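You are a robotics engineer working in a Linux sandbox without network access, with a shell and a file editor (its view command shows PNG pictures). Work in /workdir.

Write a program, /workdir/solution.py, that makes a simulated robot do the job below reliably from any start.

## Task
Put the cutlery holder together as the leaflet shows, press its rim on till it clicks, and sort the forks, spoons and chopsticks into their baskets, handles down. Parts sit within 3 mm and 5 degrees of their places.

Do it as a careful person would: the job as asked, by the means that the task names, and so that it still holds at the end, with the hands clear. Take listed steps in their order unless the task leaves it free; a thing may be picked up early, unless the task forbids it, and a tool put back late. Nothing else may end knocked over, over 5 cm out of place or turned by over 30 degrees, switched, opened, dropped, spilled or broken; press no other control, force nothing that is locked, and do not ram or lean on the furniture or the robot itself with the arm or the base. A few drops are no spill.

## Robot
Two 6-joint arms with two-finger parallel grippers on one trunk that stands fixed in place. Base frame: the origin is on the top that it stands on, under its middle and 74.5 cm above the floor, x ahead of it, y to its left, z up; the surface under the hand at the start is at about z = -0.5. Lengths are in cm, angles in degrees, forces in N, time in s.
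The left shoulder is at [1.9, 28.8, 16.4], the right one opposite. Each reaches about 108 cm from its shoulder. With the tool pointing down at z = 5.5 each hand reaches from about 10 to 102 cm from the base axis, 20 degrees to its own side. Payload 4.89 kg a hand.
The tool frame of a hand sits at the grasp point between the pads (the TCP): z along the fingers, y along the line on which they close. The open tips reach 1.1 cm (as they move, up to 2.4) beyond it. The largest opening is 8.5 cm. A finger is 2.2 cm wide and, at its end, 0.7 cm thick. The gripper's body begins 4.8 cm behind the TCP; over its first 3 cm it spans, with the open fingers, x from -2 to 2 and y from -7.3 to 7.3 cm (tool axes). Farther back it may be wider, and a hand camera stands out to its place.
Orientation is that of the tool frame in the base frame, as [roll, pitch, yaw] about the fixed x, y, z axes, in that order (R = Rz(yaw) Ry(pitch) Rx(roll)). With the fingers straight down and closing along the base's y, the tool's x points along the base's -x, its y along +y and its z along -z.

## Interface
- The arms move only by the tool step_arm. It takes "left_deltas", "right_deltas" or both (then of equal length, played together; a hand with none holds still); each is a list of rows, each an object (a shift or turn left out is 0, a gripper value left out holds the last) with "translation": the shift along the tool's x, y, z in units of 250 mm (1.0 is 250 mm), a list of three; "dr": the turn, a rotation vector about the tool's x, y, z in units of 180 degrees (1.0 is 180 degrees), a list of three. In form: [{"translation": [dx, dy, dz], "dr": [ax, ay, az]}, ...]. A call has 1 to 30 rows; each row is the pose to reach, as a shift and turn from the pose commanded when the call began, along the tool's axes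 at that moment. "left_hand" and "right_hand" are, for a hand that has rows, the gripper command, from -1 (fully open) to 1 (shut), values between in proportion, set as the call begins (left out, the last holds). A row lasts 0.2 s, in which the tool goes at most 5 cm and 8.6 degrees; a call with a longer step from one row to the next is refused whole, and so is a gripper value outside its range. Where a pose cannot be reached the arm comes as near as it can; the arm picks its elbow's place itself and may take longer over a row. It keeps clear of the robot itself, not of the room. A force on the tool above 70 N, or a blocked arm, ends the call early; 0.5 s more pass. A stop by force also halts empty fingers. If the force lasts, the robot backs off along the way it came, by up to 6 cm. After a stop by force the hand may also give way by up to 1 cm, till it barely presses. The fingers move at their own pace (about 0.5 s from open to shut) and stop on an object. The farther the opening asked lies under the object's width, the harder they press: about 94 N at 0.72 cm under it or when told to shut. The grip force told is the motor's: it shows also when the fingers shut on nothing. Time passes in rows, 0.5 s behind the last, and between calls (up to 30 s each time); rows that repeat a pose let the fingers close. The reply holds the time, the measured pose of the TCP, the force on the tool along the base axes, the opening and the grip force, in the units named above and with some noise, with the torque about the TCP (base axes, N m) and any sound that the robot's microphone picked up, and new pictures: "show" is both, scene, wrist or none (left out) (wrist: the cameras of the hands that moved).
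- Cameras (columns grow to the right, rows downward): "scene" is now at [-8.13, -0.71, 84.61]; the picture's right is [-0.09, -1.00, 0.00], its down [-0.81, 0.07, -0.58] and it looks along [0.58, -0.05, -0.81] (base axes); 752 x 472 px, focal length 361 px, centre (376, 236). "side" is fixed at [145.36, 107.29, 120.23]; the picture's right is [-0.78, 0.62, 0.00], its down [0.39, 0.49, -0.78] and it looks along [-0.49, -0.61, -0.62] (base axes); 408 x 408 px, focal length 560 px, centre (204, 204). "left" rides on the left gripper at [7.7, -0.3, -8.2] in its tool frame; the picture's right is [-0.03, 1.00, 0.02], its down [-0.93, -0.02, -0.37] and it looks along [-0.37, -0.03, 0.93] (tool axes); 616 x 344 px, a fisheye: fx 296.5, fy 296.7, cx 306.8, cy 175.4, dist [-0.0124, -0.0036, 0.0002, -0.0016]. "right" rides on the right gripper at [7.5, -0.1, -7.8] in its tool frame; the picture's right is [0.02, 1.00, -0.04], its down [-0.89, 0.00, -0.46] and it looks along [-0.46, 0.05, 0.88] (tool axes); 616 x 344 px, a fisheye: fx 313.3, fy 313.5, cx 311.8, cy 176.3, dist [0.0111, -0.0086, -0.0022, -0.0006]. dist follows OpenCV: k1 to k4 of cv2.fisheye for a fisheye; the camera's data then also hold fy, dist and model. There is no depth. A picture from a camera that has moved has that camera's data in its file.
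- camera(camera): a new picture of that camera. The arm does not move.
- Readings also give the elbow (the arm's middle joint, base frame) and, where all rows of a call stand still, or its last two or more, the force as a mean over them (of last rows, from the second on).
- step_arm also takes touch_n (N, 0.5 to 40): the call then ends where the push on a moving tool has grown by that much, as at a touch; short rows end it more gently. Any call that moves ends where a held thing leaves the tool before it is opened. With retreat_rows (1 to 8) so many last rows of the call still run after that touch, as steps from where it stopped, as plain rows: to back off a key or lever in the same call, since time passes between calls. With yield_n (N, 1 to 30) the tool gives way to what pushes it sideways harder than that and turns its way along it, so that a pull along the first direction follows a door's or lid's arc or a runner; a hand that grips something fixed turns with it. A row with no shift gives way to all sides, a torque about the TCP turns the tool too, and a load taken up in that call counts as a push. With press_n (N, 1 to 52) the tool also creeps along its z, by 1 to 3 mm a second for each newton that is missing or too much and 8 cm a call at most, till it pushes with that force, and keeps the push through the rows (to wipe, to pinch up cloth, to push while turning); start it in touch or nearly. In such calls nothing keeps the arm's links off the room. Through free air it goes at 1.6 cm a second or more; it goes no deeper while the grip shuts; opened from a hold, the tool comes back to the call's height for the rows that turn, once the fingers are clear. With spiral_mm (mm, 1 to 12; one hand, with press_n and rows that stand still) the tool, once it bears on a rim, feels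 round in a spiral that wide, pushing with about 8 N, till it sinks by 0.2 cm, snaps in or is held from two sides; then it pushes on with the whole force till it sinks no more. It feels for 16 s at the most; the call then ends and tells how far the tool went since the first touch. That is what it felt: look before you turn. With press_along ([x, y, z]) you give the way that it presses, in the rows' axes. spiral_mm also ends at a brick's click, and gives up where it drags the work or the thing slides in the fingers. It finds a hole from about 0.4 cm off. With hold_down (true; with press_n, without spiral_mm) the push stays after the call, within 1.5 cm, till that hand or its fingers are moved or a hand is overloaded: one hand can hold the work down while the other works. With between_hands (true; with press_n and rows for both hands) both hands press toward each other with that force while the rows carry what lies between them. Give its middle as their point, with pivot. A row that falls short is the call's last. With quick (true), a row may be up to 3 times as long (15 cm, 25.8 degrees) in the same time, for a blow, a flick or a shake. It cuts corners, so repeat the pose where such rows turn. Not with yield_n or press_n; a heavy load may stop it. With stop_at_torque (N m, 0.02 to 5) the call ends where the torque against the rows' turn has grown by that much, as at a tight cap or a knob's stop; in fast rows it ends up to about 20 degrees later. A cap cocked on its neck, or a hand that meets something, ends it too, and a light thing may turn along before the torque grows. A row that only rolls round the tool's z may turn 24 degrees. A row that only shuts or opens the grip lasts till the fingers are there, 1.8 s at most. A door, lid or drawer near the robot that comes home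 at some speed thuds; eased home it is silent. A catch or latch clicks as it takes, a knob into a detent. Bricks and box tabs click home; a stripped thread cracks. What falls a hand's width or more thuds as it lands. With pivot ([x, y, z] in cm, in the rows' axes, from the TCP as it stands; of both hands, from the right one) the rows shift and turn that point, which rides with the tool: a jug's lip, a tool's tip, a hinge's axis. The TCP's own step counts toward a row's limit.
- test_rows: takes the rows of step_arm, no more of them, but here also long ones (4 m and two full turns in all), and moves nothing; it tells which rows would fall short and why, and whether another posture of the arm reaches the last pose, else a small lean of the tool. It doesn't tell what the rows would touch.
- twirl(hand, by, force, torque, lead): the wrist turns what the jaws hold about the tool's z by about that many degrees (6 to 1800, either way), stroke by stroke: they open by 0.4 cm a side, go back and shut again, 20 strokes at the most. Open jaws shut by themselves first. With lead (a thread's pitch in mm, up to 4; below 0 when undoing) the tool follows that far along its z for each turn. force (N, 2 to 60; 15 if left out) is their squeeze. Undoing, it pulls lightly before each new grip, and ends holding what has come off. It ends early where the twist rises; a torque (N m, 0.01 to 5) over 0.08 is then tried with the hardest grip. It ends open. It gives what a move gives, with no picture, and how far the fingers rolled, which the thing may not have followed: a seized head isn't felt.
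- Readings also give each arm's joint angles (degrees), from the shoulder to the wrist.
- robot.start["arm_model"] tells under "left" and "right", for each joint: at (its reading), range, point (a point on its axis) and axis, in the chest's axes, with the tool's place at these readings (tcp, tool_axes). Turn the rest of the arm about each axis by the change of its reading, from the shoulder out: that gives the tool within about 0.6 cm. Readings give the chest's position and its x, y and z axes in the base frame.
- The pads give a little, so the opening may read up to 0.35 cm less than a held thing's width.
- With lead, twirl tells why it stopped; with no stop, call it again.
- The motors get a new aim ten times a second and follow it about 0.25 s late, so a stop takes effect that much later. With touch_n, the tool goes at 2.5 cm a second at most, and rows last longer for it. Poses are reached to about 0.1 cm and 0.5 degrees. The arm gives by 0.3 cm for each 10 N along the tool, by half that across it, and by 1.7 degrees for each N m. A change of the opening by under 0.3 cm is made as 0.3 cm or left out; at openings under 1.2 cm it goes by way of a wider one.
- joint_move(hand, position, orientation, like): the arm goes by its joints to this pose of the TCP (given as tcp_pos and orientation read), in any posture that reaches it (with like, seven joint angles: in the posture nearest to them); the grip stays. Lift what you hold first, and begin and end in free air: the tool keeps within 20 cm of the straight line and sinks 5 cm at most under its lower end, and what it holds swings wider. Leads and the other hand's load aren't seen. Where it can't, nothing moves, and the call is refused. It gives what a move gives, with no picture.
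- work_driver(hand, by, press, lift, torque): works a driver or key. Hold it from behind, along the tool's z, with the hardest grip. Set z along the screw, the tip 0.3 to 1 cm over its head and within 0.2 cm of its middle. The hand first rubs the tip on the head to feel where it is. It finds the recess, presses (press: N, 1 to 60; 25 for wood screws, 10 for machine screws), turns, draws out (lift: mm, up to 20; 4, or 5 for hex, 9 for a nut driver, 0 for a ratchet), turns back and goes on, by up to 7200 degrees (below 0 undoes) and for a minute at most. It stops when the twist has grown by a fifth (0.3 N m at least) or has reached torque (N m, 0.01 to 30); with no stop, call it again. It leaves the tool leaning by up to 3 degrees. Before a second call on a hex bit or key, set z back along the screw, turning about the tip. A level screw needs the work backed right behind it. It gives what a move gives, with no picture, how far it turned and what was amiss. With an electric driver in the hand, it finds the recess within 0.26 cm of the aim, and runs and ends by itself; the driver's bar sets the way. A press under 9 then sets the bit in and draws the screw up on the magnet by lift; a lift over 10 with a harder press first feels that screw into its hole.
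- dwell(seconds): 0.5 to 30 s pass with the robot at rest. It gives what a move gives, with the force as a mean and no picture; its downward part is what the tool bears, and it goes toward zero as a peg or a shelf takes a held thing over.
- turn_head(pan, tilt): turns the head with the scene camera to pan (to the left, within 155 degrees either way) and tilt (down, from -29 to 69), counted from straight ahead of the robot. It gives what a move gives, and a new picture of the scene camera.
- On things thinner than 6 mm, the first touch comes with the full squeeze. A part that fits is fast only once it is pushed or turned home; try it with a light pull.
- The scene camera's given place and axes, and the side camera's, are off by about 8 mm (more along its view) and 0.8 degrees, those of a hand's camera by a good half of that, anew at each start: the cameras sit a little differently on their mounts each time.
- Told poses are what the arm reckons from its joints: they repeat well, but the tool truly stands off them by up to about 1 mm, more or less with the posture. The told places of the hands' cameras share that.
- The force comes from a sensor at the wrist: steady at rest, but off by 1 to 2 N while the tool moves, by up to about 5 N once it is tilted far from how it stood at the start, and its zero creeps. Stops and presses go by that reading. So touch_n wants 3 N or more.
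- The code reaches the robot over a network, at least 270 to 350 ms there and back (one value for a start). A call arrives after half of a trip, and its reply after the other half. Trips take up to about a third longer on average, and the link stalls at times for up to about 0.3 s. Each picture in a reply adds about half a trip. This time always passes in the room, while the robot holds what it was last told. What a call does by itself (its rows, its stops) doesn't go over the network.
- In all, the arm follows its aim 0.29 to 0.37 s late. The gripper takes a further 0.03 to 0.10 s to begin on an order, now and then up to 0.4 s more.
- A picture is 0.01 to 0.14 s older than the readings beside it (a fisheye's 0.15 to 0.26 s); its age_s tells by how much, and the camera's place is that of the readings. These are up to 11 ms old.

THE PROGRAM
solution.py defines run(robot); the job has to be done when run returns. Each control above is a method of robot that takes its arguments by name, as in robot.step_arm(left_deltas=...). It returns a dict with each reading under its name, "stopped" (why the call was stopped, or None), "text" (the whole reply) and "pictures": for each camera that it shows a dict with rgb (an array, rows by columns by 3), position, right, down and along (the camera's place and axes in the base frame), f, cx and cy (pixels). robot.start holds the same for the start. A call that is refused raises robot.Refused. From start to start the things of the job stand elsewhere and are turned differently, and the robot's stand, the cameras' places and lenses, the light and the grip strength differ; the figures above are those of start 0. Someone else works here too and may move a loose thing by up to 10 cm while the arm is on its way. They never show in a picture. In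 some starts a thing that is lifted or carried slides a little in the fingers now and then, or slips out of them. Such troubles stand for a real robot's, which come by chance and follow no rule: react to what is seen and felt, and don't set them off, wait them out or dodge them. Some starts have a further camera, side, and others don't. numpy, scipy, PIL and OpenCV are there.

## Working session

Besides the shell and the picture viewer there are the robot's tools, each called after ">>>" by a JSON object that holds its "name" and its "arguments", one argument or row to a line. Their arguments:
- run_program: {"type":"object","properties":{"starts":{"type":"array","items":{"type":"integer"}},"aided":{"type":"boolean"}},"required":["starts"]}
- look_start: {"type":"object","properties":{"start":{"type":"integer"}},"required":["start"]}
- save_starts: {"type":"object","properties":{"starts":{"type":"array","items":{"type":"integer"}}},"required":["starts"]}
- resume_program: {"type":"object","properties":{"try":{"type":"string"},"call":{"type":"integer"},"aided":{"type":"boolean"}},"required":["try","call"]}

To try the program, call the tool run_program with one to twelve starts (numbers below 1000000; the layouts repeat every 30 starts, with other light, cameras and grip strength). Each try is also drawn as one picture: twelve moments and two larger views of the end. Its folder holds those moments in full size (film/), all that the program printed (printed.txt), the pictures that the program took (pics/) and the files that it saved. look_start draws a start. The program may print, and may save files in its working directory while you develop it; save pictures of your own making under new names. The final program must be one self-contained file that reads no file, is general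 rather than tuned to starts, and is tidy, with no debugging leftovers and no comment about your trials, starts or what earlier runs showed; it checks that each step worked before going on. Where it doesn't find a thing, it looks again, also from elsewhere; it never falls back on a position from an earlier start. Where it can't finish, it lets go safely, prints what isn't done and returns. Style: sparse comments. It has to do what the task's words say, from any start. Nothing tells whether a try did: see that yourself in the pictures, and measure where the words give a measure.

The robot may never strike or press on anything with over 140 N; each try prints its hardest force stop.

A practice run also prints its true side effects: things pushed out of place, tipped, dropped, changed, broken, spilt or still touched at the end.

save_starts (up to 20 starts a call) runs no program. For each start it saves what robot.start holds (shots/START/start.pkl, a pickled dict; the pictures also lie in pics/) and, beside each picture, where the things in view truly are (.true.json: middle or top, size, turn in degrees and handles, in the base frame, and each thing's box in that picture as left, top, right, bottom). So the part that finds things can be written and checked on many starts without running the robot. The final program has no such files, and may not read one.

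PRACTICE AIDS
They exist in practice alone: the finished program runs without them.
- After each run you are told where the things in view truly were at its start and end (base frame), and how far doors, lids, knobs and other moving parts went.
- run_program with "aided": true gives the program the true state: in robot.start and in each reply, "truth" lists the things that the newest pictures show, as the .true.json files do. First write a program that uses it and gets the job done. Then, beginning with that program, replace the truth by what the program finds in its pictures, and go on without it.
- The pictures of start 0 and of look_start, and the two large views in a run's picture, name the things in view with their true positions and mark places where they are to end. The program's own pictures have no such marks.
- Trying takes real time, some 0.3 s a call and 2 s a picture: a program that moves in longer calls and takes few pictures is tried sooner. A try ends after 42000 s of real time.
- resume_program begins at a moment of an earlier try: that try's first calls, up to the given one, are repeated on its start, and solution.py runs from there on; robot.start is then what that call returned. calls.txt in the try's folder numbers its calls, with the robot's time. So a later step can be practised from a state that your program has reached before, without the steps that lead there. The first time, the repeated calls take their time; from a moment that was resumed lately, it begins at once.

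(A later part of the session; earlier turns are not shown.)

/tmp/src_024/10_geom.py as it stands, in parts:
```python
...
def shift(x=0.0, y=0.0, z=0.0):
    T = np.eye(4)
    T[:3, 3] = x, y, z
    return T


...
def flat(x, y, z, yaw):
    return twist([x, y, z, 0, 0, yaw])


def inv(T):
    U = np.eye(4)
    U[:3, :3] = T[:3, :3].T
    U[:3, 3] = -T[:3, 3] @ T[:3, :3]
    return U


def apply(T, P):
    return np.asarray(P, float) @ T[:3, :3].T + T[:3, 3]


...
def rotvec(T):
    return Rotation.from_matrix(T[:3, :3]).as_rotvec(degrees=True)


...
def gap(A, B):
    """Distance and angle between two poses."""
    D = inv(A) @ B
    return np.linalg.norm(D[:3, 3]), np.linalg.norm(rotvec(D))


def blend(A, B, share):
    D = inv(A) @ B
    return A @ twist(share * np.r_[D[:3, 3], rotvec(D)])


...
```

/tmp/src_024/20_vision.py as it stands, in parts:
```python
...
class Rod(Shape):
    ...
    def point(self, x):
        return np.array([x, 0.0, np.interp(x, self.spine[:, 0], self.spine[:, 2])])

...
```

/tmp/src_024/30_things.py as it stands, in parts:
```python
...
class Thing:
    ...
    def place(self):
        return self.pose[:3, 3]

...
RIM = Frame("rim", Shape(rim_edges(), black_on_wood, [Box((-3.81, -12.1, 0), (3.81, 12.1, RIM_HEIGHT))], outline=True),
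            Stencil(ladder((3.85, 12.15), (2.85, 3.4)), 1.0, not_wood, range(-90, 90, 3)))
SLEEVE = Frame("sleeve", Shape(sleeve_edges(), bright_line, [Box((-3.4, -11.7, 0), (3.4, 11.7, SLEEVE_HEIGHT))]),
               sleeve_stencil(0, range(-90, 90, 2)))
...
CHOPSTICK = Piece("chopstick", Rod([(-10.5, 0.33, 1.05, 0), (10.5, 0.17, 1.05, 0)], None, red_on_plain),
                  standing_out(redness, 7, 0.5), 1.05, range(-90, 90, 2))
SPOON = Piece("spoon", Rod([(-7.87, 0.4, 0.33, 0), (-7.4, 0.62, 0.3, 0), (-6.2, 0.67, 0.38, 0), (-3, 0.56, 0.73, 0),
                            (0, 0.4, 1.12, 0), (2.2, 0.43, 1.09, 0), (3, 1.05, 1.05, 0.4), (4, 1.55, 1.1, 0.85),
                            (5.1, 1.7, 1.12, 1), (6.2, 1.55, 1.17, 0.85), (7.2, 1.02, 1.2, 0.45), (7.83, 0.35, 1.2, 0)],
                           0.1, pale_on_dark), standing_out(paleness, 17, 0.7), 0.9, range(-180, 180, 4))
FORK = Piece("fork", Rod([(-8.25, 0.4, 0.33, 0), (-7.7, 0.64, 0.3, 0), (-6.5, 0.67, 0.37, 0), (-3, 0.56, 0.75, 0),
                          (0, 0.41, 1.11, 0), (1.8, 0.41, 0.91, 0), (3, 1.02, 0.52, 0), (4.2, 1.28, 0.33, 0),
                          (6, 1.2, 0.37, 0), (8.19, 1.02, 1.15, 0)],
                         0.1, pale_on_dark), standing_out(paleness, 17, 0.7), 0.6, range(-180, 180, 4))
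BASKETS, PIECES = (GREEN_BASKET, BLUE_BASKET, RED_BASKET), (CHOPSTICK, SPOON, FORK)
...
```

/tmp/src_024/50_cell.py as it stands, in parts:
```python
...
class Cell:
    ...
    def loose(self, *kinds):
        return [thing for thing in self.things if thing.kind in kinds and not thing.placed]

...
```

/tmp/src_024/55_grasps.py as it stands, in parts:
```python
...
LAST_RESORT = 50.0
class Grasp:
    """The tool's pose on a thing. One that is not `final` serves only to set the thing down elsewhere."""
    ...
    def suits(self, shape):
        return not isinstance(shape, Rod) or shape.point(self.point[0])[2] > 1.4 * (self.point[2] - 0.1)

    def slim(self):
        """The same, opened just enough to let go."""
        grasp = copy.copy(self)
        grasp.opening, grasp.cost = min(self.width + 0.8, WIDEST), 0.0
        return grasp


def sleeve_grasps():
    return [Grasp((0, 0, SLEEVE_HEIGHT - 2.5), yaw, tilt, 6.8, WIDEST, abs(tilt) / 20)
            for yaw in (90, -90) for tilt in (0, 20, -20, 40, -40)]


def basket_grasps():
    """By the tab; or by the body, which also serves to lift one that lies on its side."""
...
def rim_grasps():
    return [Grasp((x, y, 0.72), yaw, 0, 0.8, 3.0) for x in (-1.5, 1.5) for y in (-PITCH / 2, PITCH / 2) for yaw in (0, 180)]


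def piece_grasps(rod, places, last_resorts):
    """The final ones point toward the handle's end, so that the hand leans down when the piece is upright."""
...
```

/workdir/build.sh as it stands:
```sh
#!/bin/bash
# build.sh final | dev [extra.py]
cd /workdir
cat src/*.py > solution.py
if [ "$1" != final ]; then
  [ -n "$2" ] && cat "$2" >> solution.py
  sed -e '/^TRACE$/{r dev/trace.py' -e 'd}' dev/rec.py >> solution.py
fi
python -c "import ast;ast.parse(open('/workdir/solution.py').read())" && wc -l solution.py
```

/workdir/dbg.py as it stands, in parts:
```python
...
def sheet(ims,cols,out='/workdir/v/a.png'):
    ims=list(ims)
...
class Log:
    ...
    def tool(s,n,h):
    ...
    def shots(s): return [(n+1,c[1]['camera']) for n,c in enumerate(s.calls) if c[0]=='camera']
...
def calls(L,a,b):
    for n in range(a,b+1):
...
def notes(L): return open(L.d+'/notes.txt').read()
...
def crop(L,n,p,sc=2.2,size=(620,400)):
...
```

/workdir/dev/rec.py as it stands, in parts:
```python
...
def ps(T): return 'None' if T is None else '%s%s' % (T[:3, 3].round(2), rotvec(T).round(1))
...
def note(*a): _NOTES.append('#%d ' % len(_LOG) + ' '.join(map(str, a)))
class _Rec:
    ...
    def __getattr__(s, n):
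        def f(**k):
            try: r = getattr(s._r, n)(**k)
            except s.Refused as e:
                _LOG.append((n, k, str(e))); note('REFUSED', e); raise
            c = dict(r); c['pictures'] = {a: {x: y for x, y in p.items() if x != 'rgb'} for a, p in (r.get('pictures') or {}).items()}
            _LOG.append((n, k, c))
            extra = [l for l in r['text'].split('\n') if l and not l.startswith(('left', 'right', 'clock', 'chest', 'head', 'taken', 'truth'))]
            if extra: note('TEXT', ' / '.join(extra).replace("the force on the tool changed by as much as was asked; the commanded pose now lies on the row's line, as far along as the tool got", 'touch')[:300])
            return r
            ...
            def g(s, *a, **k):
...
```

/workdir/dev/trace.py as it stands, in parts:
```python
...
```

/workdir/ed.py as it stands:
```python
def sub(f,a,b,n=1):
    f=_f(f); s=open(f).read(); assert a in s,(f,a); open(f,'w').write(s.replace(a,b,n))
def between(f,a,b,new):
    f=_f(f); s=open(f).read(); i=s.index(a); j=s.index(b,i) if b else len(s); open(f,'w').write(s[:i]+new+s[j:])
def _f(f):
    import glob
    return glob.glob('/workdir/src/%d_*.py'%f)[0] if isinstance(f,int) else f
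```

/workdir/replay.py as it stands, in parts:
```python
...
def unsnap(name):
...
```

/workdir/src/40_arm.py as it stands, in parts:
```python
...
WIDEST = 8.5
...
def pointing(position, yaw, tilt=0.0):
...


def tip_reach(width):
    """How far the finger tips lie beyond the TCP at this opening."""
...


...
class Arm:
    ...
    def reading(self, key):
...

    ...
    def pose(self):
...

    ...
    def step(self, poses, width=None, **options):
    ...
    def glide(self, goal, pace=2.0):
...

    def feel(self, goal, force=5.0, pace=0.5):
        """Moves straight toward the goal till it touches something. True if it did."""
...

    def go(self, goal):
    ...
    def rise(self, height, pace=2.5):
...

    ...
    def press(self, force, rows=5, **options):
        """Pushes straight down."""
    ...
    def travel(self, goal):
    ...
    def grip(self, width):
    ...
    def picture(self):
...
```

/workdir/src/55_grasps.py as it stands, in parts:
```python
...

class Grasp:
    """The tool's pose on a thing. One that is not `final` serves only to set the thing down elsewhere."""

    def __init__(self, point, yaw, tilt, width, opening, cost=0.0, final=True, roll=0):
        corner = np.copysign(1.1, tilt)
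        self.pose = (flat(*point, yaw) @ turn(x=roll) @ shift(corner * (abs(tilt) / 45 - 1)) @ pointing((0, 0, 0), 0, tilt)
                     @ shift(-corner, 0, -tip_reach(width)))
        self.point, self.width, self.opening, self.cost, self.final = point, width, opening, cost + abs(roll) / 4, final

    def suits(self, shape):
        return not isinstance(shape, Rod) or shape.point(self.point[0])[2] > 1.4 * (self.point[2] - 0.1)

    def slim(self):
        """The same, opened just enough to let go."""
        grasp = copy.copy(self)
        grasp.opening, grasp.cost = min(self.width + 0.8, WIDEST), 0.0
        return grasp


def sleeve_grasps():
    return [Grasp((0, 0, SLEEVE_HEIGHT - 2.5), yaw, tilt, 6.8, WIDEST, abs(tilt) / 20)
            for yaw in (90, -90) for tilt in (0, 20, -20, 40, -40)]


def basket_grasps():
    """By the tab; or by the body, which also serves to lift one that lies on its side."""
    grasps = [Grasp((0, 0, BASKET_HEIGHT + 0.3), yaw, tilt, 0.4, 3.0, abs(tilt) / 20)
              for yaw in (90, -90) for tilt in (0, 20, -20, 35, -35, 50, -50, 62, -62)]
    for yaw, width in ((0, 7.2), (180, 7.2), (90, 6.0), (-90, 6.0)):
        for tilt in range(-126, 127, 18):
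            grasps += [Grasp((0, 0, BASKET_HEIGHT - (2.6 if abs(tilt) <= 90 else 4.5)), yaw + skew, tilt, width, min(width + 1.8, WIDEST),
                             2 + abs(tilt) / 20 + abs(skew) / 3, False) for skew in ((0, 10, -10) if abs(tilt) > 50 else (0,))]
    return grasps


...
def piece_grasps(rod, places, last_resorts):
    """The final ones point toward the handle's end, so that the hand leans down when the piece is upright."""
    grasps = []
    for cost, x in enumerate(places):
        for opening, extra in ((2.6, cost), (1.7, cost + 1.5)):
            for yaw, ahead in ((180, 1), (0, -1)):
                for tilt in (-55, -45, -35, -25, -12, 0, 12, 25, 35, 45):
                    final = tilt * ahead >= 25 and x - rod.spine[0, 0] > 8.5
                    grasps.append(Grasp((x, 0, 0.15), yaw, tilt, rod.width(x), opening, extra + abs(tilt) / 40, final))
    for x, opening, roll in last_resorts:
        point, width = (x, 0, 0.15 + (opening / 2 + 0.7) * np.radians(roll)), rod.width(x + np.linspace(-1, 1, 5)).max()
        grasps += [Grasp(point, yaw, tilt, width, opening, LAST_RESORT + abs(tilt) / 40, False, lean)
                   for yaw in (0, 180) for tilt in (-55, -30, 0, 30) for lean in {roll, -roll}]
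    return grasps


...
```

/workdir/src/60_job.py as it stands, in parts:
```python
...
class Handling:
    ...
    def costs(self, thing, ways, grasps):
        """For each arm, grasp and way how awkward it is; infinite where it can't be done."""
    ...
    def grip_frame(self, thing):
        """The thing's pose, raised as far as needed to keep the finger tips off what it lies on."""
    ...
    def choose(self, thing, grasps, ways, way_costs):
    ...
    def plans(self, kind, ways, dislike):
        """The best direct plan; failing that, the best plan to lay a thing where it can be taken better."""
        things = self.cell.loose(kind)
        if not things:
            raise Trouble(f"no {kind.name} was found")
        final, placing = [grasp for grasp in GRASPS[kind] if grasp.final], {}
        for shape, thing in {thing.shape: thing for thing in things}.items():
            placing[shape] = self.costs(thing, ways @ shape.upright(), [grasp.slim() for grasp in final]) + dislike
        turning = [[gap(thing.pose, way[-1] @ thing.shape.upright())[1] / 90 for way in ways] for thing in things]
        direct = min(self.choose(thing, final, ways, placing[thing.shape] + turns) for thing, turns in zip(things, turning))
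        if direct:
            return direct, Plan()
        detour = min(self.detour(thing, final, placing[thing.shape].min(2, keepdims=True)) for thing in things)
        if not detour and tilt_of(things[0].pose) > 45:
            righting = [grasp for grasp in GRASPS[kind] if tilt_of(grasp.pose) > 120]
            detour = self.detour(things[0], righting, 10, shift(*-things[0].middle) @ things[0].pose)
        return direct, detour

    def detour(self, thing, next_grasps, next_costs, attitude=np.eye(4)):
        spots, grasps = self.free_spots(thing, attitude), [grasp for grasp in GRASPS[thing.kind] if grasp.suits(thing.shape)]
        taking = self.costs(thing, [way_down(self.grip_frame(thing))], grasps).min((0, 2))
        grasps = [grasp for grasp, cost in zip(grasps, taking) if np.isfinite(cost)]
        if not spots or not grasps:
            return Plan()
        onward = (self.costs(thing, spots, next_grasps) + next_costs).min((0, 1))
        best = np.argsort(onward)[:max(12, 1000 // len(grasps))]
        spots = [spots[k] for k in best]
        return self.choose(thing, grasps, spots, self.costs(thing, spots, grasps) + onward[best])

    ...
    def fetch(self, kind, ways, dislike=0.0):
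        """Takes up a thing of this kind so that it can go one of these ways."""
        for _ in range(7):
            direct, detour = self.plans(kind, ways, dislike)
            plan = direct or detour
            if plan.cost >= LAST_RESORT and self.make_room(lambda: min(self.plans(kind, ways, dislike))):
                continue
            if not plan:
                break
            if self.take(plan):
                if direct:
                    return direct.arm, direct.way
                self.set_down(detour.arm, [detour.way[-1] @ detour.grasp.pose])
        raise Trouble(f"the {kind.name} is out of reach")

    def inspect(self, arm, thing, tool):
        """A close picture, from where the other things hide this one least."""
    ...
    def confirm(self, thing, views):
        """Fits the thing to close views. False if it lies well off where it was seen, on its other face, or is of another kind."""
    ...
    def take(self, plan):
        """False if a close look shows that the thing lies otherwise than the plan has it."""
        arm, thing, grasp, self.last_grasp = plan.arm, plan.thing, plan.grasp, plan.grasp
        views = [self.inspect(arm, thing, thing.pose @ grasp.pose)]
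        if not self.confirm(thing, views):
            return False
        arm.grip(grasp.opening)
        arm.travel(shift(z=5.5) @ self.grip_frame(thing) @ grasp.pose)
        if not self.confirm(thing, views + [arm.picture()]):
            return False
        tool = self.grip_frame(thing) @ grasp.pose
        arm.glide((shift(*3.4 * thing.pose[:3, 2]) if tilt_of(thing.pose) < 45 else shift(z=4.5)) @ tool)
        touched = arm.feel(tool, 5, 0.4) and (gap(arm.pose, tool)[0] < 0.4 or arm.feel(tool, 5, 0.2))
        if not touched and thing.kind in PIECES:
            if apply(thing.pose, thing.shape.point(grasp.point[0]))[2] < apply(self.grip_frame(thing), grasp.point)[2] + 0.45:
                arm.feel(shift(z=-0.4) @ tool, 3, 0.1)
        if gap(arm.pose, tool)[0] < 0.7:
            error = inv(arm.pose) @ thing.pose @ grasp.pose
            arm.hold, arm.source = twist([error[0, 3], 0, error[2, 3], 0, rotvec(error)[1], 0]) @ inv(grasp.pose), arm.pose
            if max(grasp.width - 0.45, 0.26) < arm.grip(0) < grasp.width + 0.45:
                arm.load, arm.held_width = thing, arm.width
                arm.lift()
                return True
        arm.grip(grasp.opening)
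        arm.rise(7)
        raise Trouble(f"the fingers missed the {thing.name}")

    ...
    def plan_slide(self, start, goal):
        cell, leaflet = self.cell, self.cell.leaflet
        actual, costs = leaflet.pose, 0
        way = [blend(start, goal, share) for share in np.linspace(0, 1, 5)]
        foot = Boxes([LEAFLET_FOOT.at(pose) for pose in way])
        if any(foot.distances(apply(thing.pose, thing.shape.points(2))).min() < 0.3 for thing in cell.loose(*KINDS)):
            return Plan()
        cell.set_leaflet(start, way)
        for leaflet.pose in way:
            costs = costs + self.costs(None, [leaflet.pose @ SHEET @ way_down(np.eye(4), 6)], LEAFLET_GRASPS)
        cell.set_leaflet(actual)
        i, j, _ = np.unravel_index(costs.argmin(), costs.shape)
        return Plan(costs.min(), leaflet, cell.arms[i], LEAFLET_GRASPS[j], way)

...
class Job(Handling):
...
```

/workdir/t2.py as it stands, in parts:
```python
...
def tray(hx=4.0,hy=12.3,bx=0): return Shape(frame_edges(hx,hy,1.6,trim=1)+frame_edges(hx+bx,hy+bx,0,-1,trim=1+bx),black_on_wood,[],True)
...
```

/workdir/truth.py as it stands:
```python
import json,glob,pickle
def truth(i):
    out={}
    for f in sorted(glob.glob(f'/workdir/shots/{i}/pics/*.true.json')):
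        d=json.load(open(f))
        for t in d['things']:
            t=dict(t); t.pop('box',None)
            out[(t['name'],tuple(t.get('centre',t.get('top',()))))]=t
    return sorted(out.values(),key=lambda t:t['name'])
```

```bash
cd /workdir && cut -c1-170 runs/025_start173/notes.txt | grep -v -E 'holder|filled|MOUNT'; cat > /tmp/a.py <<'E'
from dbg import *
L=Log('025_start173')
for n in map(int,re.findall(r'#(\d+) shut',notes(L))): calls(L,n-4,n+2); print()
E
./py /tmp/a.py | grep -v econds
```

```text
#1 PLAN spoon left tilt 0 open 1.5 cost 119.3
#3  confirm (spoon[59.01  5.28  0.07][ 0.6 -0.5 98.7],(View)) -> True
#6  confirm (spoon[58.96  5.32 -0.01][ 0.  -0.  99.1],(View,View)) -> True
#11 TEXT stopped in row 6 (left hand): touch
#12 TEXT stops so far: 1, the hardest at 73 N / stopped in row 1 (left hand): the force on the tool passed its limit at 73 N (the readings are from after the stop); the c
#12 shut left 0.27
#13 TEXT stops so far: 1, the hardest at 73 N
#14 TEXT stops so far: 1, the hardest at 73 N
#14 RETRY the fingers missed the spoon
#15 TEXT stops so far: 1, the hardest at 73 N
#16 TEXT stops so far: 1, the hardest at 73 N
#17 TEXT stops so far: 1, the hardest at 73 N
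#19 TEXT stops so far: 1, the hardest at 73 N
#21 TEXT stops so far: 1, the hardest at 73 N
#23 TEXT stops so far: 1, the hardest at 73 N
#25 TEXT stops so far: 1, the hardest at 73 N
#26 TEXT stops so far: 1, the hardest at 73 N
#28 TEXT stops so far: 1, the hardest at 73 N
#30 TEXT stops so far: 1, the hardest at 73 N
#31 STOCK fo(65,-22,0.0) fo(58,48,-0.2) fo(64,-35,-0.0) fo(60,30,0.0) sp(59,5,0.1)
#31 PLAN spoon left tilt 0 open 1.5 cost 119.6
#32 TEXT stops so far: 1, the hardest at 73 N
#33 TEXT stops so far: 1, the hardest at 73 N
#34  confirm (spoon[59.65  5.4   0.15][ 0.3 -0.2 91.7],(View)) -> True
#35 TEXT stops so far: 1, the hardest at 73 N
#36 TEXT stops so far: 1, the hardest at 73 N
#37  confirm (spoon[59.61  5.38  0.03][ 1.  -1.  91.4],(View,View)) -> True
#38 TEXT stops so far: 1, the hardest at 73 N
#39 TEXT stops so far: 1, the hardest at 73 N
#40 TEXT stops so far: 1, the hardest at 73 N
#41 TEXT stops so far: 1, the hardest at 73 N
#42 TEXT stops so far: 1, the hardest at 73 N
#43 TEXT stops so far: 1, the hardest at 73 N
#43 shut left 0.27
#44 TEXT stops so far: 1, the hardest at 73 N
#45 TEXT stops so far: 1, the hardest at 73 N
#46 TEXT stops so far: 1, the hardest at 73 N
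#47 TEXT stops so far: 1, the hardest at 73 N
#47 RETRY the fingers missed the spoon
#48 TEXT stops so far: 1, the hardest at 73 N
#49 TEXT stops so far: 1, the hardest at 73 N
#50 TEXT stops so far: 1, the hardest at 73 N
#52 TEXT stops so far: 1, the hardest at 73 N
#54 TEXT stops so far: 1, the hardest at 73 N
#56 TEXT stops so far: 1, the hardest at 73 N
#58 TEXT stops so far: 1, the hardest at 73 N
#59 TEXT stops so far: 1, the hardest at 73 N
#61 TEXT stops so far: 1, the hardest at 73 N
#63 TEXT stops so far: 1, the hardest at 73 N
#64 STOCK fo(65,-22,-0.0) fo(64,-35,-0.0) fo(60,30,-0.1) fo(58,47,0.0) sp(60,5,-0.0)
#64 PLAN spoon left tilt -55 open 4.2 cost 110.3
#65 TEXT stops so far: 1, the hardest at 73 N
#66 TEXT stops so far: 1, the hardest at 73 N
#67  confirm (spoon[60.33  5.46  0.11][-0.1  0.1 84. ],(View)) -> True
#68 TEXT stops so far: 1, the hardest at 73 N
#69 TEXT stops so far: 1, the hardest at 73 N
#70  confirm (spoon[60.33  5.45  0.11][-0.1  0.1 83.9],(View,View)) -> True
#71 TEXT stops so far: 1, the hardest at 73 N
#72 TEXT stops so far: 1, the hardest at 73 N
#73 TEXT stops so far: 1, the hardest at 73 N
#74 TEXT stops so far: 1, the hardest at 73 N
#74 shut left 3.45
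#75 TEXT stops so far: 1, the hardest at 73 N
#75 take (left,spoon[60.33  5.45  0.11][-0.1  0.1 83.9],Grasp) ->
#76 TEXT stops so far: 1, the hardest at 73 N
#77 TEXT stops so far: 1, the hardest at 73 N
#78 TEXT stops so far: 1, the hardest at 73 N / stopped in row 19 (left hand): touch
#79 TEXT stops so far: 1, the hardest at 73 N
#80 TEXT stops so far: 1, the hardest at 73 N
#80  set_down (left,([65.26 20.86  2.38][ 99.1 -90.4  51.6])) -> None
#80 PLAN spoon left tilt 35 open 2.6 cost 5.8
#81 TEXT stops so far: 1, the hardest at 73 N
#82 TEXT stops so far: 1, the hardest at 73 N
#83  confirm (spoon[65.8  14.26  0.09][ 0.2 -0.2 95.1],(View)) -> True
#84 TEXT stops so far: 1, the hardest at 73 N
#85 TEXT stops so far: 1, the hardest at 73 N
#86  confirm (spoon[65.81 14.26  0.07][-0.1  0.1 94.9],(View,View)) -> True
#87 TEXT stops so far: 1, the hardest at 73 N
#88 TEXT stops so far: 1, the hardest at 73 N
#89 TEXT stops so far: 1, the hardest at 73 N
#90 TEXT stops so far: 1, the hardest at 73 N
#90 shut left 0.96
#91 TEXT stops so far: 1, the hardest at 73 N
#91 take (left,spoon[65.81 14.26  0.07][-0.1  0.1 94.9],Grasp) ->
#92 TEXT stops so far: 1, the hardest at 73 N
#93 TEXT stops so far: 1, the hardest at 73 N
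#95 TEXT stops so far: 1, the hardest at 73 N
#97 TEXT stops so far: 1, the hardest at 73 N
#97 load spoon [ 0.1   0.14 -0.21][ 0.6 -0.4 -0.2] 0.51 2 0
#98 TEXT stops so far: 1, the hardest at 73 N
#99 glance [-0.06 -0.07  0.  ][ 0.  0. -0.] 0.67
#100 TEXT stops so far: 1, the hardest at 73 N
#101 TEXT stops so far: 1, the hardest at 73 N
#102 TEXT stops so far: 1, the hardest at 73 N
#103 TEXT stops so far: 1, the hardest at 73 N
#104 TEXT stops so far: 1, the hardest at 73 N
#104 in [-0.02  0.   -0.04] [-0.5 -0.1  0.6] 0.96
#105 TEXT stops so far: 1, the hardest at 73 N
#106 TEXT stops so far: 1, the hardest at 73 N
#107 TEXT stops so far: 1, the hardest at 73 N
#108 TEXT stops so far: 1, the hardest at 73 N
#109 TEXT stops so far: 1, the hardest at 73 N
#110 TEXT stops so far: 1, the hardest at 73 N
#111 stands spoon [51.65  5.03  0.12][0.  0.  5.2] [1.45 1.8 ]
#112 TEXT stops so far: 1, the hardest at 73 N
9 l 11 {'ouch_n': np.int64(5)} [59.81, 6.07, 3.01] [-0.2, -0.6, -0.2] 1.56  
11 l 6 {'ouch_n': np.int64(3)} [59.92, 6.05, 2.89] [-0.5, -0.1, 1.1] 1.53 row 6  
12 l 3 {'t_hand': np.float64(1.0)} [59.93, 6.08, 3.48] [-0.2, 0.1, -0.3] 0.27 row 1  
13 l 3 {'t_hand': np.float64(0.65)} [59.9, 6.06, 3.47] [-0.2, -0.6, -0.8] 1.47  
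14 l 5  [59.86, 6.08, 10.48] [-0.6, -0.4, -0.6] 1.47  

40 l 11 {'ouch_n': np.int64(5)} [60.68, 5.93, 3.08] [0.2, -0.3, -0.6] 1.56  
42 l 6 {'ouch_n': np.int64(3)} [60.64, 5.92, 2.92] [-0.1, -0.5, 2.0] 1.53  
43 l 3 {'t_hand': np.float64(1.0)} [60.85, 5.87, 3.49] [2.6, -1.9, 17.1] 0.27  
44 l 3 {'t_hand': np.float64(0.65)} [60.85, 5.87, 3.49] [-0.5, -0.3, -0.2] 1.47  
45 l 5  [60.64, 5.95, 9.77] [-0.6, 0.1, -0.4] 1.47  

70 cam left
71 l 4  [60.97, 11.98, 5.91] [-0.5, 2.0, 0.6] 4.17  
73 l 11 {'ouch_n': np.int64(5)} [61.09, 12.0, 2.49] [-0.3, 2.1, -0.5] 4.17  
74 l 3 {'t_hand': np.float64(1.0)} [61.09, 12.0, 2.5] [0.0, 1.9, 0.1] 3.45  
75 l 4  [61.04, 11.99, 6.48] [0.5, 1.5, -0.8] 3.45  
76 l 5  [65.24, 20.86, 6.39] [0.0, 1.8, -0.4] 3.45  

86 cam left
87 l 4  [65.67, 15.93, 6.29] [0.0, 1.5, -0.4] 2.64  
89 l 11 {'ouch_n': np.int64(5)} [65.69, 15.89, 2.93] [-0.4, 1.2, 0.2] 2.64  
90 l 3 {'t_hand': np.float64(1.0)} [65.68, 15.9, 2.94] [-0.1, 0.7, 0.4] 0.96  
91 l 4  [65.7, 15.89, 6.9] [0.5, 1.6, -1.0] 0.96  
92 l 18  [62.82, 9.1, 21.91] [0.0, 0.2, 0.1] 0.96  
```

```bash
cd /workdir && sed -i "s/'taken', 'truth'))\]/'taken', 'truth', 'stops so far', 'hardest press'))]/" dev/rec.py && cat > /tmp/x.py <<'E'

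def _exp(J):
    c = J.cell
    forks = sorted(c.loose(FORK), key=lambda t: t.place[1]); sp = c.loose(SPOON)[0]
    for thing, x, sign, force in ((sp, 5.1, -1, 4), (forks[0], 4.2, 1, 4), (forks[1], -3, 1, 4), (forks[2], -7, 1, 4), (forks[3], 0, 1, 3)):
        gs = [Grasp((x, 0, thing.shape.point(x)[2] + 0.1), yaw, tilt, 0, 0, 0) for yaw, tilt in ((90, -35 * sign), (-90, 35 * sign), (90, -45 * sign), (-90, 45 * sign))]
        gs += [Grasp((x, 0, thing.shape.point(x)[2] + 0.1), yaw, tilt, 0, 0, 20) for yaw, tilt in ((90, 35 * sign), (-90, -35 * sign))]
        p = J.choose(thing, gs, [None], 0); note('exp', ps(thing.pose), p.cost)
        if not p: continue
        arm, grasp = p.arm, p.grasp
        views = [J.inspect(arm, thing, thing.pose @ grasp.pose)]; J.confirm(thing, views)
        arm.grip(0); tool = J.grip_frame(thing) @ grasp.pose
        arm.travel(shift(z=5.5) @ tool); arm.glide(shift(z=1) @ tool)
        t = arm.feel(shift(z=-1.5) @ tool, 3, 0.1); note(t, (arm.pose - tool)[:3, 3], ps(tool)); arm.picture()
        goal = shift(*5 * sign * thing.pose[:2, 1]) @ arm.pose
        arm.press(force, 3)
        arm.step([blend(arm.pose, goal, s) for s in np.linspace(0, 1, 16)], press_n=force, press_along=(-arm.pose[2, :3]).tolist())
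        note((arm.pose - tool)[:3, 3], arm.reading('contact_force')); arm.picture()
        arm.rise(7); arm.picture()
Job.do = _exp
E
./py mkresume.py 173 1 /tmp/x.py && ./build.sh dev dev/resume.py
```

```text
2028 solution.py
```

>>> {"name": "resume_program", "arguments": {
  "try": "024_start173",
  "call": 485
}}

```text
start 173: the program ran to its end; ended at 1296 s after 73 calls; force stops 0; side effects: none; picture: runs/026_start173/film.png
truly, at the start (base frame, cm): steel sleeve middle [66.7, 7.6, 4.3], turned -83.0 degrees; green chopstick basket middle [42.8, -36.4, 5.3], turned -159.0 degrees; red chopstick middle [53.2, -26.2, 1.2], turned -78.0 degrees; red chopstick middle [50.0, -26.3, 1.2], turned 102.0 degrees; red chopstick middle [48.3, 36.3, 1.2], turned 100.0 degrees; red chopstick middle [44.9, 36.3, 1.2], turned -71.0 degrees; blue spoon basket middle [39.7, -20.8, 5.3], turned -177.0 degrees; cream spoon middle [67.5, -28.4, 0.7], turned -161.0 degrees; cream spoon middle [66.6, -16.9, 0.7], turned 12.0 degrees; cream spoon middle [62.2, 24.1, 0.7], turned 9.0 degrees; cream spoon middle [59.1, 34.8, 0.7], turned -175.0 degrees; red fork basket middle [39.6, 31.2, 5.3], turned 89.0 degrees; cream fork middle [64.2, -35.1, 0.7], turned -146.0 degrees; cream fork middle [65.5, -21.5, 0.7], turned -5.0 degrees; cream fork middle [60.0, 29.4, 0.7], turned -174.0 degrees; cream fork middle [58.3, 47.3, 0.7], turned -172.0 degrees
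truly, at the end (base frame, cm): steel sleeve middle [51.6, 5.0, 4.9], turned -85.0 degrees; green chopstick basket middle [52.3, -2.7, 5.9], turned -85.0 degrees; red chopstick middle [50.9, -4.6, 11.7], turned 95.0 degrees; red chopstick middle [50.7, -0.8, 11.7], turned 95.0 degrees; red chopstick middle [53.9, -4.4, 11.7], turned -54.0 degrees; red chopstick middle [53.6, -0.7, 11.7], turned 165.0 degrees; blue spoon basket middle [51.7, 5.0, 5.9], turned -85.0 degrees; cream spoon middle [52.4, 3.3, 9.0], turned -175.0 degrees; cream spoon middle [49.2, 6.4, 9.0], turned -170.0 degrees; cream spoon middle [59.3, 5.2, 0.7], turned 99.0 degrees; cream spoon middle [49.6, 2.6, 9.0], turned -157.0 degrees; red fork basket middle [51.0, 12.6, 5.9], turned 95.0 degrees; cream fork middle [65.3, -36.8, 0.7], turned -136.0 degrees; cream fork middle [65.5, -21.2, 0.7], turned -4.0 degrees; cream fork middle [60.1, 28.6, 0.7], turned -173.0 degrees; cream fork middle [58.3, 47.3, 0.7], turned -172.0 degrees
real 146 s, cpu 1 s
```

```bash
cd /workdir && cut -c1-170 runs/026_start173/notes.txt | grep -v -E 'holder|filled|MOUNT|confirm'; cat > /tmp/a.py <<'E'
from dbg import *
L=Log('026_start173'); S=L.shots(); ims=[]
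for k,(n,h) in enumerate(S):
    if k%4 in (1,2) and k<16: ims.append(crop(L,n,apply(L.tool(n,h),(0,0,2.4)),1.5,(480,360)))
sheet(ims,4); calls(L,8,14)
E
./py /tmp/a.py
```

```text
#1 exp [58.85  5.24  0.09][ 0.3 -0.3 99. ] 0.9826434181296567
#4 shut left 0.0
#9 TEXT stopped in row 11 (left hand): touch
#9 True [-0.02  0.02 -1.  ] [58.86 10.52  3.99][  11.5 -144.6    3.4]
#12 [ 4.8   0.74 -1.26] [-5.4 -0.2  4.9]
#15 exp [ 64.2  -35.14   0.03][   0.5    0.2 -145.6] 20.52250380653595
#19 shut right 0.0
#23 TEXT stopped in row 14 (right hand): touch
#23 True [0.04 0.02 0.01] [ 60.31 -36.88   3.1 ][ 69.2 130.2 -21.1]
#26 [ 2.85 -4.16 -1.  ] [ 1.2 -0.3 -1.5]
#29 exp [ 65.53 -21.47  -0.2 ][ 0.   0.3 -4.4] 0.9210607380583364
#33 shut right 0.0
#37 TEXT stopped in row 14 (right hand): touch
#37 True [ 0.01  0.02 -0.11] [ 62.45 -20.6    3.55][ 102.6 -111.1   32.7]
#40 TEXT the right forearm leant on something, up to 10 N
#40 [ 0.44  4.92 -0.81] [ 0.4 -2.9  1.9]
#42 TEXT the right forearm leant on something, up to 9 N
#43 exp [59.97 29.52  0.02][  -0.1   -0.  -173.7] 0.9091894243649871
#48 shut left 0.0
#52 TEXT stopped in row 15 (left hand): touch
#52 True [-0.02  0.03 -0.12] [67.05 29.54  3.21][-100.6 -112.6  -32.2]
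#55 [ 0.51 -4.86 -0.47] [-1.9  2.5  4.1]
#58 exp [58.28 47.52 -0.09][   0.     0.  -172.2] 0.6449618558609908
#62 shut left 0.0
#67 TEXT stopped in row 3 (left hand): touch
#67 True [-0.    0.02 -0.23] [58.36 46.71  3.93][ -98.9 -114.   -32.1]
#70 [ 0.68 -4.79 -1.2 ] [-1.5  4.2  5.6]
8 l 14 {'ouch_n': np.int64(3)} [58.85, 10.54, 3.74] [-0.4, -0.5, 0.1] 0.0  
9 l 14 {'ouch_n': np.int64(3)} [58.84, 10.54, 2.99] [-0.4, -0.3, 0.0] 0.0 row 11 
10 cam left
11 l 3 {'ress_n': np.int64(4)} [58.84, 10.54, 2.98] [-1.6, -0.1, 4.7] 0.0  
12 l 16 {'ress_n': np.int64(4)} [63.66, 11.26, 2.73] [-5.4, -0.2, 4.9] 0.0  
13 cam left
14 l 5  [63.79, 11.28, 9.6] [-0.5, -0.6, -0.3] 0.0  
```

View /workdir/v/a.png

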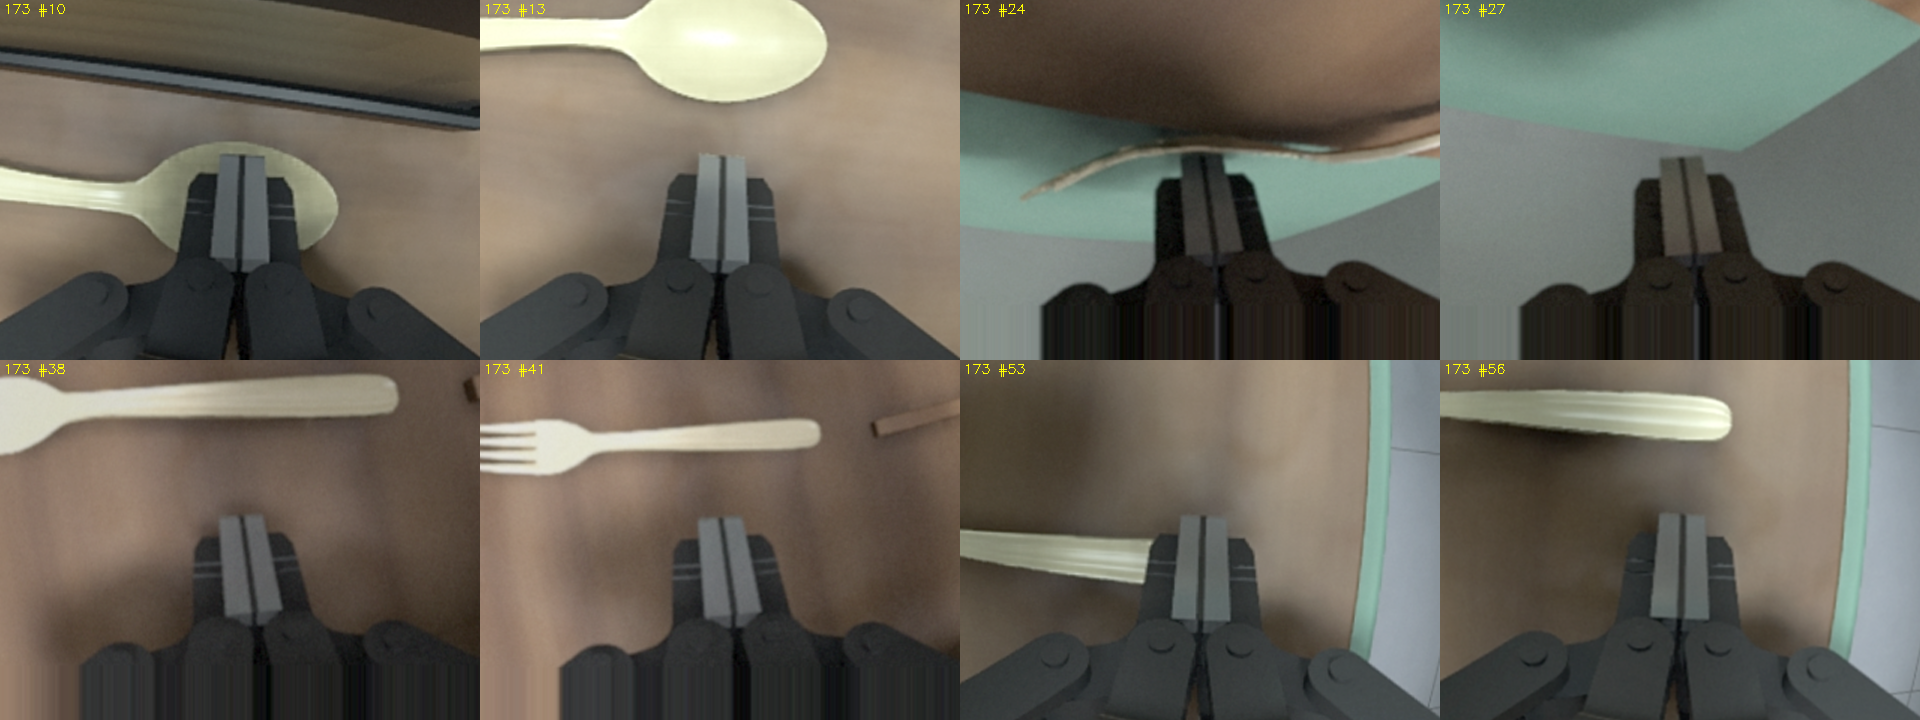

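```bash
cd /workdir && cat > /tmp/e.py <<'E'
from ed import *
between(55,"class Grasp:","def sleeve_grasps",'''class Grasp:
    """The tool's pose on a thing. One that is not `final` serves only to set the thing down elsewhere.

    Fingers that come down askew turn the thing square to them as they shut.
    """

    def __init__(self, point, yaw, tilt, width, opening, cost=0.0, final=True, skew=0):
        corner = np.copysign(1.1, tilt)
        leaning = shift(corner * (abs(tilt) / 45 - 1)) @ pointing((0, 0, 0), 0, tilt) @ shift(-corner, 0, -tip_reach(width))
        self.pose, self.shut_pose = flat(*point, yaw + skew) @ leaning, flat(*point, yaw) @ leaning
        self.point, self.width, self.opening, self.cost, self.final = point, width, opening, cost + abs(skew) / 3, final

    def holding(self, play):
        """The same with the thing in the hand, opened by this much to let go."""
        grasp = copy.copy(self)
        grasp.pose, grasp.opening, grasp.cost = self.shut_pose, min(self.width + play, WIDEST), 0.0
        return grasp


''')
sub(55,"""yaw + skew, tilt, width, min(width + 1.8, WIDEST),
                             2 + abs(tilt) / 20 + abs(skew) / 3, False) for""","""yaw, tilt, width, min(width + 1.8, WIDEST),
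                             2 + abs(tilt) / 20, False, skew) for""")
between(55,"    for x, opening, roll in last_resorts:","LEAFLET_GRASPS",'''    for x in last_resorts:
        point, width, away = (x, 0, 0.15), rod.width(x + np.linspace(-0.5, 0.5, 5)).max(), 180 * (x < 0)
        grasps += [Grasp(point, yaw, tilt, width, round(width + 0.7, 1), LAST_RESORT + abs(tilt) / 40, False)
                   for yaw in (0, 180) for tilt in (-55, -30, 0, 30)]
        if abs(x) > rod.spine[-1, 0] - 3:
            grasps += [Grasp(point, away + yaw, tilt, width, round(width + 0.5 + abs(skew) / 40, 1), LAST_RESORT, False, skew)
                       for yaw, tilt in ((180, -58), (180, -45), (0, 45)) for skew in (15, -15, 27, -27, 38, -38)]
    return grasps


GRASPS = {SLEEVE: sleeve_grasps(), RIM: rim_grasps(), **{basket: basket_grasps() for basket in BASKETS},
          CHOPSTICK: piece_grasps(CHOPSTICK.shape, (0.9, -1.8, 3.5), (-9.3, -6.5, 0, 6.5, 9)),
          SPOON: piece_grasps(SPOON.shape, (0.9, -3.5), (-6.4, 0.6, 5.2)),
          FORK: piece_grasps(FORK.shape, (0.6, -3.5), (-6.7, 0.3, 4.8))}
''')
sub(60,"[grasp.slim() for grasp in final]","[grasp.holding(0.8) for grasp in final]")
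sub(60,"[grasp for grasp in GRASPS[thing.kind] if grasp.suits(thing.shape)]","GRASPS[thing.kind]")
sub(60,"self.costs(thing, spots, grasps) + onward[best])","self.costs(thing, spots, [grasp.holding(1.5) for grasp in grasps]) + onward[best])")
sub(60,"detour.way[-1] @ detour.grasp.pose]","detour.way[-1] @ detour.grasp.shut_pose]")
sub(60,"rotvec(error)[1], 0]) @ inv(grasp.pose), arm.pose","rotvec(error)[1], 0]) @ inv(grasp.shut_pose), arm.pose")
sub(60,"< apply(self.grip_frame(thing), grasp.point)[2] + 0.45:","< self.grip_frame(thing)[2, 3] + 0.6:")
E
./py /tmp/e.py; cat > /tmp/a.py <<'E'
from replay import *
J,x=unsnap('173'); c=J.cell; sp=c.loose(SPOON)[0]
for kind in PIECES:
  sp.kind,sp.shape=kind,kind.shape; print(kind.name,len(GRASPS[kind]),sorted({g.opening for g in GRASPS[kind]}))
  for X in (-8,-7,-6,5.5,6,6.5,7,8,9,10,11):
    out=[]
    for Y,yaw in ((0,90),(0,-90),(5,90),(5,-90),(-5,90),(-5,-90)):
        sp.pose=c.tray.pose@flat(X,Y,-.75*(kind is CHOPSTICK),yaw); p=J.choose(sp,GRASPS[kind],[None],0)
        out.append('%5.1f x%4.1f s%2.0f'%(p.cost,p.grasp.point[0],gap(p.grasp.pose,p.grasp.shut_pose)[1]) if p else '       -       ')
    print('%4.1f'%X,' | '.join(out))
E
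./py /tmp/a.py
```

```text
chopstick 196 [np.float64(1.1), np.float64(1.2), np.float64(1.3), np.float64(1.5), 1.7, np.float64(1.8), np.float64(2.1), 2.6]
-8.0  53.7 x 9.0 s 0 |  53.6 x 9.0 s 0 |   8.3 x 3.5 s 0 |  51.4 x-6.5 s 0 |  51.3 x-6.5 s 0 |   8.2 x 3.5 s 0
-7.0  62.8 x 9.0 s27 |        -        |  51.4 x 9.0 s 0 |  51.4 x-9.3 s 0 |  51.3 x-9.3 s 0 |  51.3 x 9.0 s 0
-6.0        -        |        -        |  51.5 x 9.0 s 0 |  51.4 x-9.3 s 0 |  51.3 x-9.3 s 0 |  51.4 x 9.0 s 0
 5.5        -        |        -        |  52.6 x 9.0 s 0 |  52.1 x-9.3 s 0 |  52.2 x-9.3 s 0 |  52.7 x 9.0 s 0
 6.0  66.4 x-9.3 s38 |  66.2 x 9.0 s38 |  51.4 x 9.0 s 0 |  51.3 x-9.3 s 0 |  51.4 x-9.3 s 0 |  51.5 x 9.0 s 0
 6.5  65.3 x-9.3 s38 |  65.0 x 9.0 s38 |  51.3 x 9.0 s 0 |  51.3 x-9.3 s 0 |  51.4 x-9.3 s 0 |  51.4 x 9.0 s 0
 7.0  62.1 x-9.3 s27 |  62.0 x 9.0 s27 |  51.3 x 9.0 s 0 |  51.3 x-9.3 s 0 |  51.4 x-9.3 s 0 |  51.4 x 9.0 s 0
 8.0  53.6 x 9.0 s 0 |  53.7 x 9.0 s 0 |   8.2 x 3.5 s 0 |  51.3 x-6.5 s 0 |  51.4 x-9.3 s 0 |   8.3 x 3.5 s 0
 9.0  52.5 x 9.0 s 0 |  52.5 x-9.3 s 0 |   6.1 x 3.5 s 0 |  51.1 x-9.3 s 0 |  51.4 x-9.3 s 0 |   6.3 x 3.5 s 0
10.0  52.6 x 9.0 s 0 |  52.5 x-9.3 s 0 |   4.6 x 3.5 s 0 |   5.2 x-1.8 s 0 |   5.4 x-1.8 s 0 |   4.7 x 3.5 s 0
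11.0   4.8 x 0.9 s 0 |   4.9 x 0.9 s 0 |   2.9 x 0.9 s 0 |   3.6 x-1.8 s 0 |   3.8 x-1.8 s 0 |   3.1 x 0.9 s 0
spoon 140 [np.float64(1.5), 1.7, np.float64(2.0), np.float64(2.2), np.float64(2.5), 2.6, np.float64(2.8), np.float64(4.1), np.float64(4.2), np.float64(4.5), np.float64(4.8)]
-8.0  62.6 x 5.2 s27 |  61.9 x-6.4 s27 |  54.4 x 5.2 s 0 |   7.2 x-3.5 s 0 |   7.2 x-3.5 s 0 |  54.4 x 5.2 s 0
-7.0        -        |  62.9 x-6.4 s27 |  63.5 x-6.4 s27 |  53.2 x-6.4 s 0 |  53.1 x-6.4 s 0 |  63.1 x-6.4 s27
-6.0        -        |        -        |        -        |        -        |        -        |        -       
 5.5        -        |        -        |        -        |        -        |        -        |        -       
 6.0        -        |        -        |        -        |        -        |        -        |        -       
 6.5  65.8 x-6.4 s38 |  66.5 x-6.4 s38 |  65.6 x-6.4 s38 |  53.4 x-6.4 s 0 |  53.5 x-6.4 s 0 |  66.2 x-6.4 s38
 7.0  62.6 x-6.4 s27 |  63.1 x-6.4 s27 |  62.4 x-6.4 s27 |  53.1 x-6.4 s 0 |  53.2 x-6.4 s 0 |  62.9 x-6.4 s27
 8.0  60.4 x-6.4 s27 |  60.9 x-6.4 s27 |  54.4 x 5.2 s 0 |   7.2 x-3.5 s 0 |   7.3 x-3.5 s 0 |  54.5 x 5.2 s 0
 9.0  57.9 x-6.4 s15 |  58.3 x-6.4 s15 |  53.5 x 5.2 s 0 |   5.1 x-3.5 s 0 |   5.3 x-3.5 s 0 |  53.7 x 5.2 s 0
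10.0  53.8 x-6.4 s 0 |  53.7 x-6.4 s 0 |   4.7 x 0.9 s 0 |   3.6 x-3.5 s 0 |   3.7 x-3.5 s 0 |   4.9 x 0.9 s 0
11.0   4.8 x 0.9 s 0 |   4.9 x 0.9 s 0 |   2.9 x 0.9 s 0 |   3.1 x-3.5 s 0 |   3.2 x-3.5 s 0 |   3.1 x 0.9 s 0
fork 122 [np.float64(1.5), 1.7, np.float64(2.0), np.float64(2.2), np.float64(2.5), 2.6, np.float64(2.8), np.float64(3.3)]
-8.0        -        |  61.8 x-6.7 s27 |  62.4 x-6.7 s27 |   7.2 x-3.5 s 0 |   7.2 x-3.5 s 0 |  61.7 x-6.7 s27
-7.0        -        |  62.8 x-6.7 s27 |  63.6 x-6.7 s27 |  52.4 x-6.7 s 0 |  52.3 x-6.7 s 0 |  63.0 x-6.7 s27
-6.0        -        |        -        |        -        |        -        |        -        |        -       
 5.5        -        |        -        |        -        |        -        |        -        |        -       
 6.0        -        |        -        |        -        |        -        |        -        |        -       
 6.5  65.8 x-6.7 s38 |  66.4 x-6.7 s38 |  65.6 x-6.7 s38 |  53.4 x-6.7 s 0 |  53.5 x-6.7 s 0 |  66.2 x-6.7 s38
 7.0  62.6 x-6.7 s27 |  63.1 x-6.7 s27 |  62.4 x-6.7 s27 |  52.3 x-6.7 s 0 |  52.4 x-6.7 s 0 |  62.9 x-6.7 s27
 8.0  60.4 x-6.7 s27 |  60.9 x-6.7 s27 |  60.3 x-6.7 s27 |   7.2 x-3.5 s 0 |   7.3 x-3.5 s 0 |  60.7 x-6.7 s27
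 9.0  57.9 x-6.7 s15 |  58.3 x-6.7 s15 |  53.4 x 4.8 s 0 |   5.1 x-3.5 s 0 |   5.3 x-3.5 s 0 |  53.6 x 4.8 s 0
10.0  53.8 x-6.7 s 0 |  53.6 x-6.7 s 0 |  52.5 x 4.8 s 0 |   3.6 x-3.5 s 0 |   3.7 x-3.5 s 0 |  52.7 x 4.8 s 0
11.0   4.8 x 0.6 s 0 |   4.9 x 0.6 s 0 |   3.4 x 0.6 s 0 |   3.1 x-3.5 s 0 |   3.2 x-3.5 s 0 |   3.6 x 0.6 s 0
```

```bash
cd /workdir && ./py mkresume.py 173 1 && ./build.sh dev dev/resume.py
```

```text
2011 solution.py
```

>>> {"name": "resume_program", "arguments": {
  "try": "024_start173",
  "call": 485
}}

```text
start 173: the program ran to its end; ended at 1300 s after 64 calls; force stops 0; side effects: none; picture: runs/027_start173/film.png
truly, at the start (base frame, cm): steel sleeve middle [66.7, 7.6, 4.3], turned -83.0 degrees; green chopstick basket middle [42.8, -36.4, 5.3], turned -159.0 degrees; red chopstick middle [53.2, -26.2, 1.2], turned -78.0 degrees; red chopstick middle [50.0, -26.3, 1.2], turned 102.0 degrees; red chopstick middle [48.3, 36.3, 1.2], turned 100.0 degrees; red chopstick middle [44.9, 36.3, 1.2], turned -71.0 degrees; blue spoon basket middle [39.7, -20.8, 5.3], turned -177.0 degrees; cream spoon middle [67.5, -28.4, 0.7], turned -161.0 degrees; cream spoon middle [66.6, -16.9, 0.7], turned 12.0 degrees; cream spoon middle [62.2, 24.1, 0.7], turned 9.0 degrees; cream spoon middle [59.1, 34.8, 0.7], turned -175.0 degrees; red fork basket middle [39.6, 31.2, 5.3], turned 89.0 degrees; cream fork middle [64.2, -35.1, 0.7], turned -146.0 degrees; cream fork middle [65.5, -21.5, 0.7], turned -5.0 degrees; cream fork middle [60.0, 29.4, 0.7], turned -174.0 degrees; cream fork middle [58.3, 47.3, 0.7], turned -172.0 degrees
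truly, at the end (base frame, cm): steel sleeve middle [51.6, 4.9, 4.9], turned -85.0 degrees; green chopstick basket middle [52.3, -2.7, 5.9], turned -86.0 degrees; red chopstick middle [50.9, -4.7, 11.7], turned -138.0 degrees; red chopstick middle [50.7, -0.9, 11.7], turned -138.0 degrees; red chopstick middle [53.8, -4.4, 11.7], turned -138.0 degrees; red chopstick middle [53.6, -0.8, 11.7], turned -138.0 degrees; blue spoon basket middle [51.7, 5.0, 5.9], turned -85.0 degrees; cream spoon middle [52.4, 3.3, 9.0], turned -175.0 degrees; cream spoon middle [49.2, 6.4, 9.0], turned -171.0 degrees; cream spoon middle [52.1, 7.0, 9.0], turned -175.0 degrees; cream spoon middle [49.6, 2.6, 9.0], turned -156.0 degrees; red fork basket middle [51.0, 12.5, 5.9], turned 95.0 degrees; cream fork middle [64.2, -35.1, 0.7], turned -146.0 degrees; cream fork middle [65.5, -21.5, 0.7], turned -5.0 degrees; cream fork middle [60.0, 29.4, 0.7], turned -174.0 degrees; cream fork middle [58.3, 47.3, 0.7], turned -172.0 degrees
retry: the fingers missed the spoon
The holder is assembled and the cutlery is sorted.
real 141 s, cpu 19 s
```

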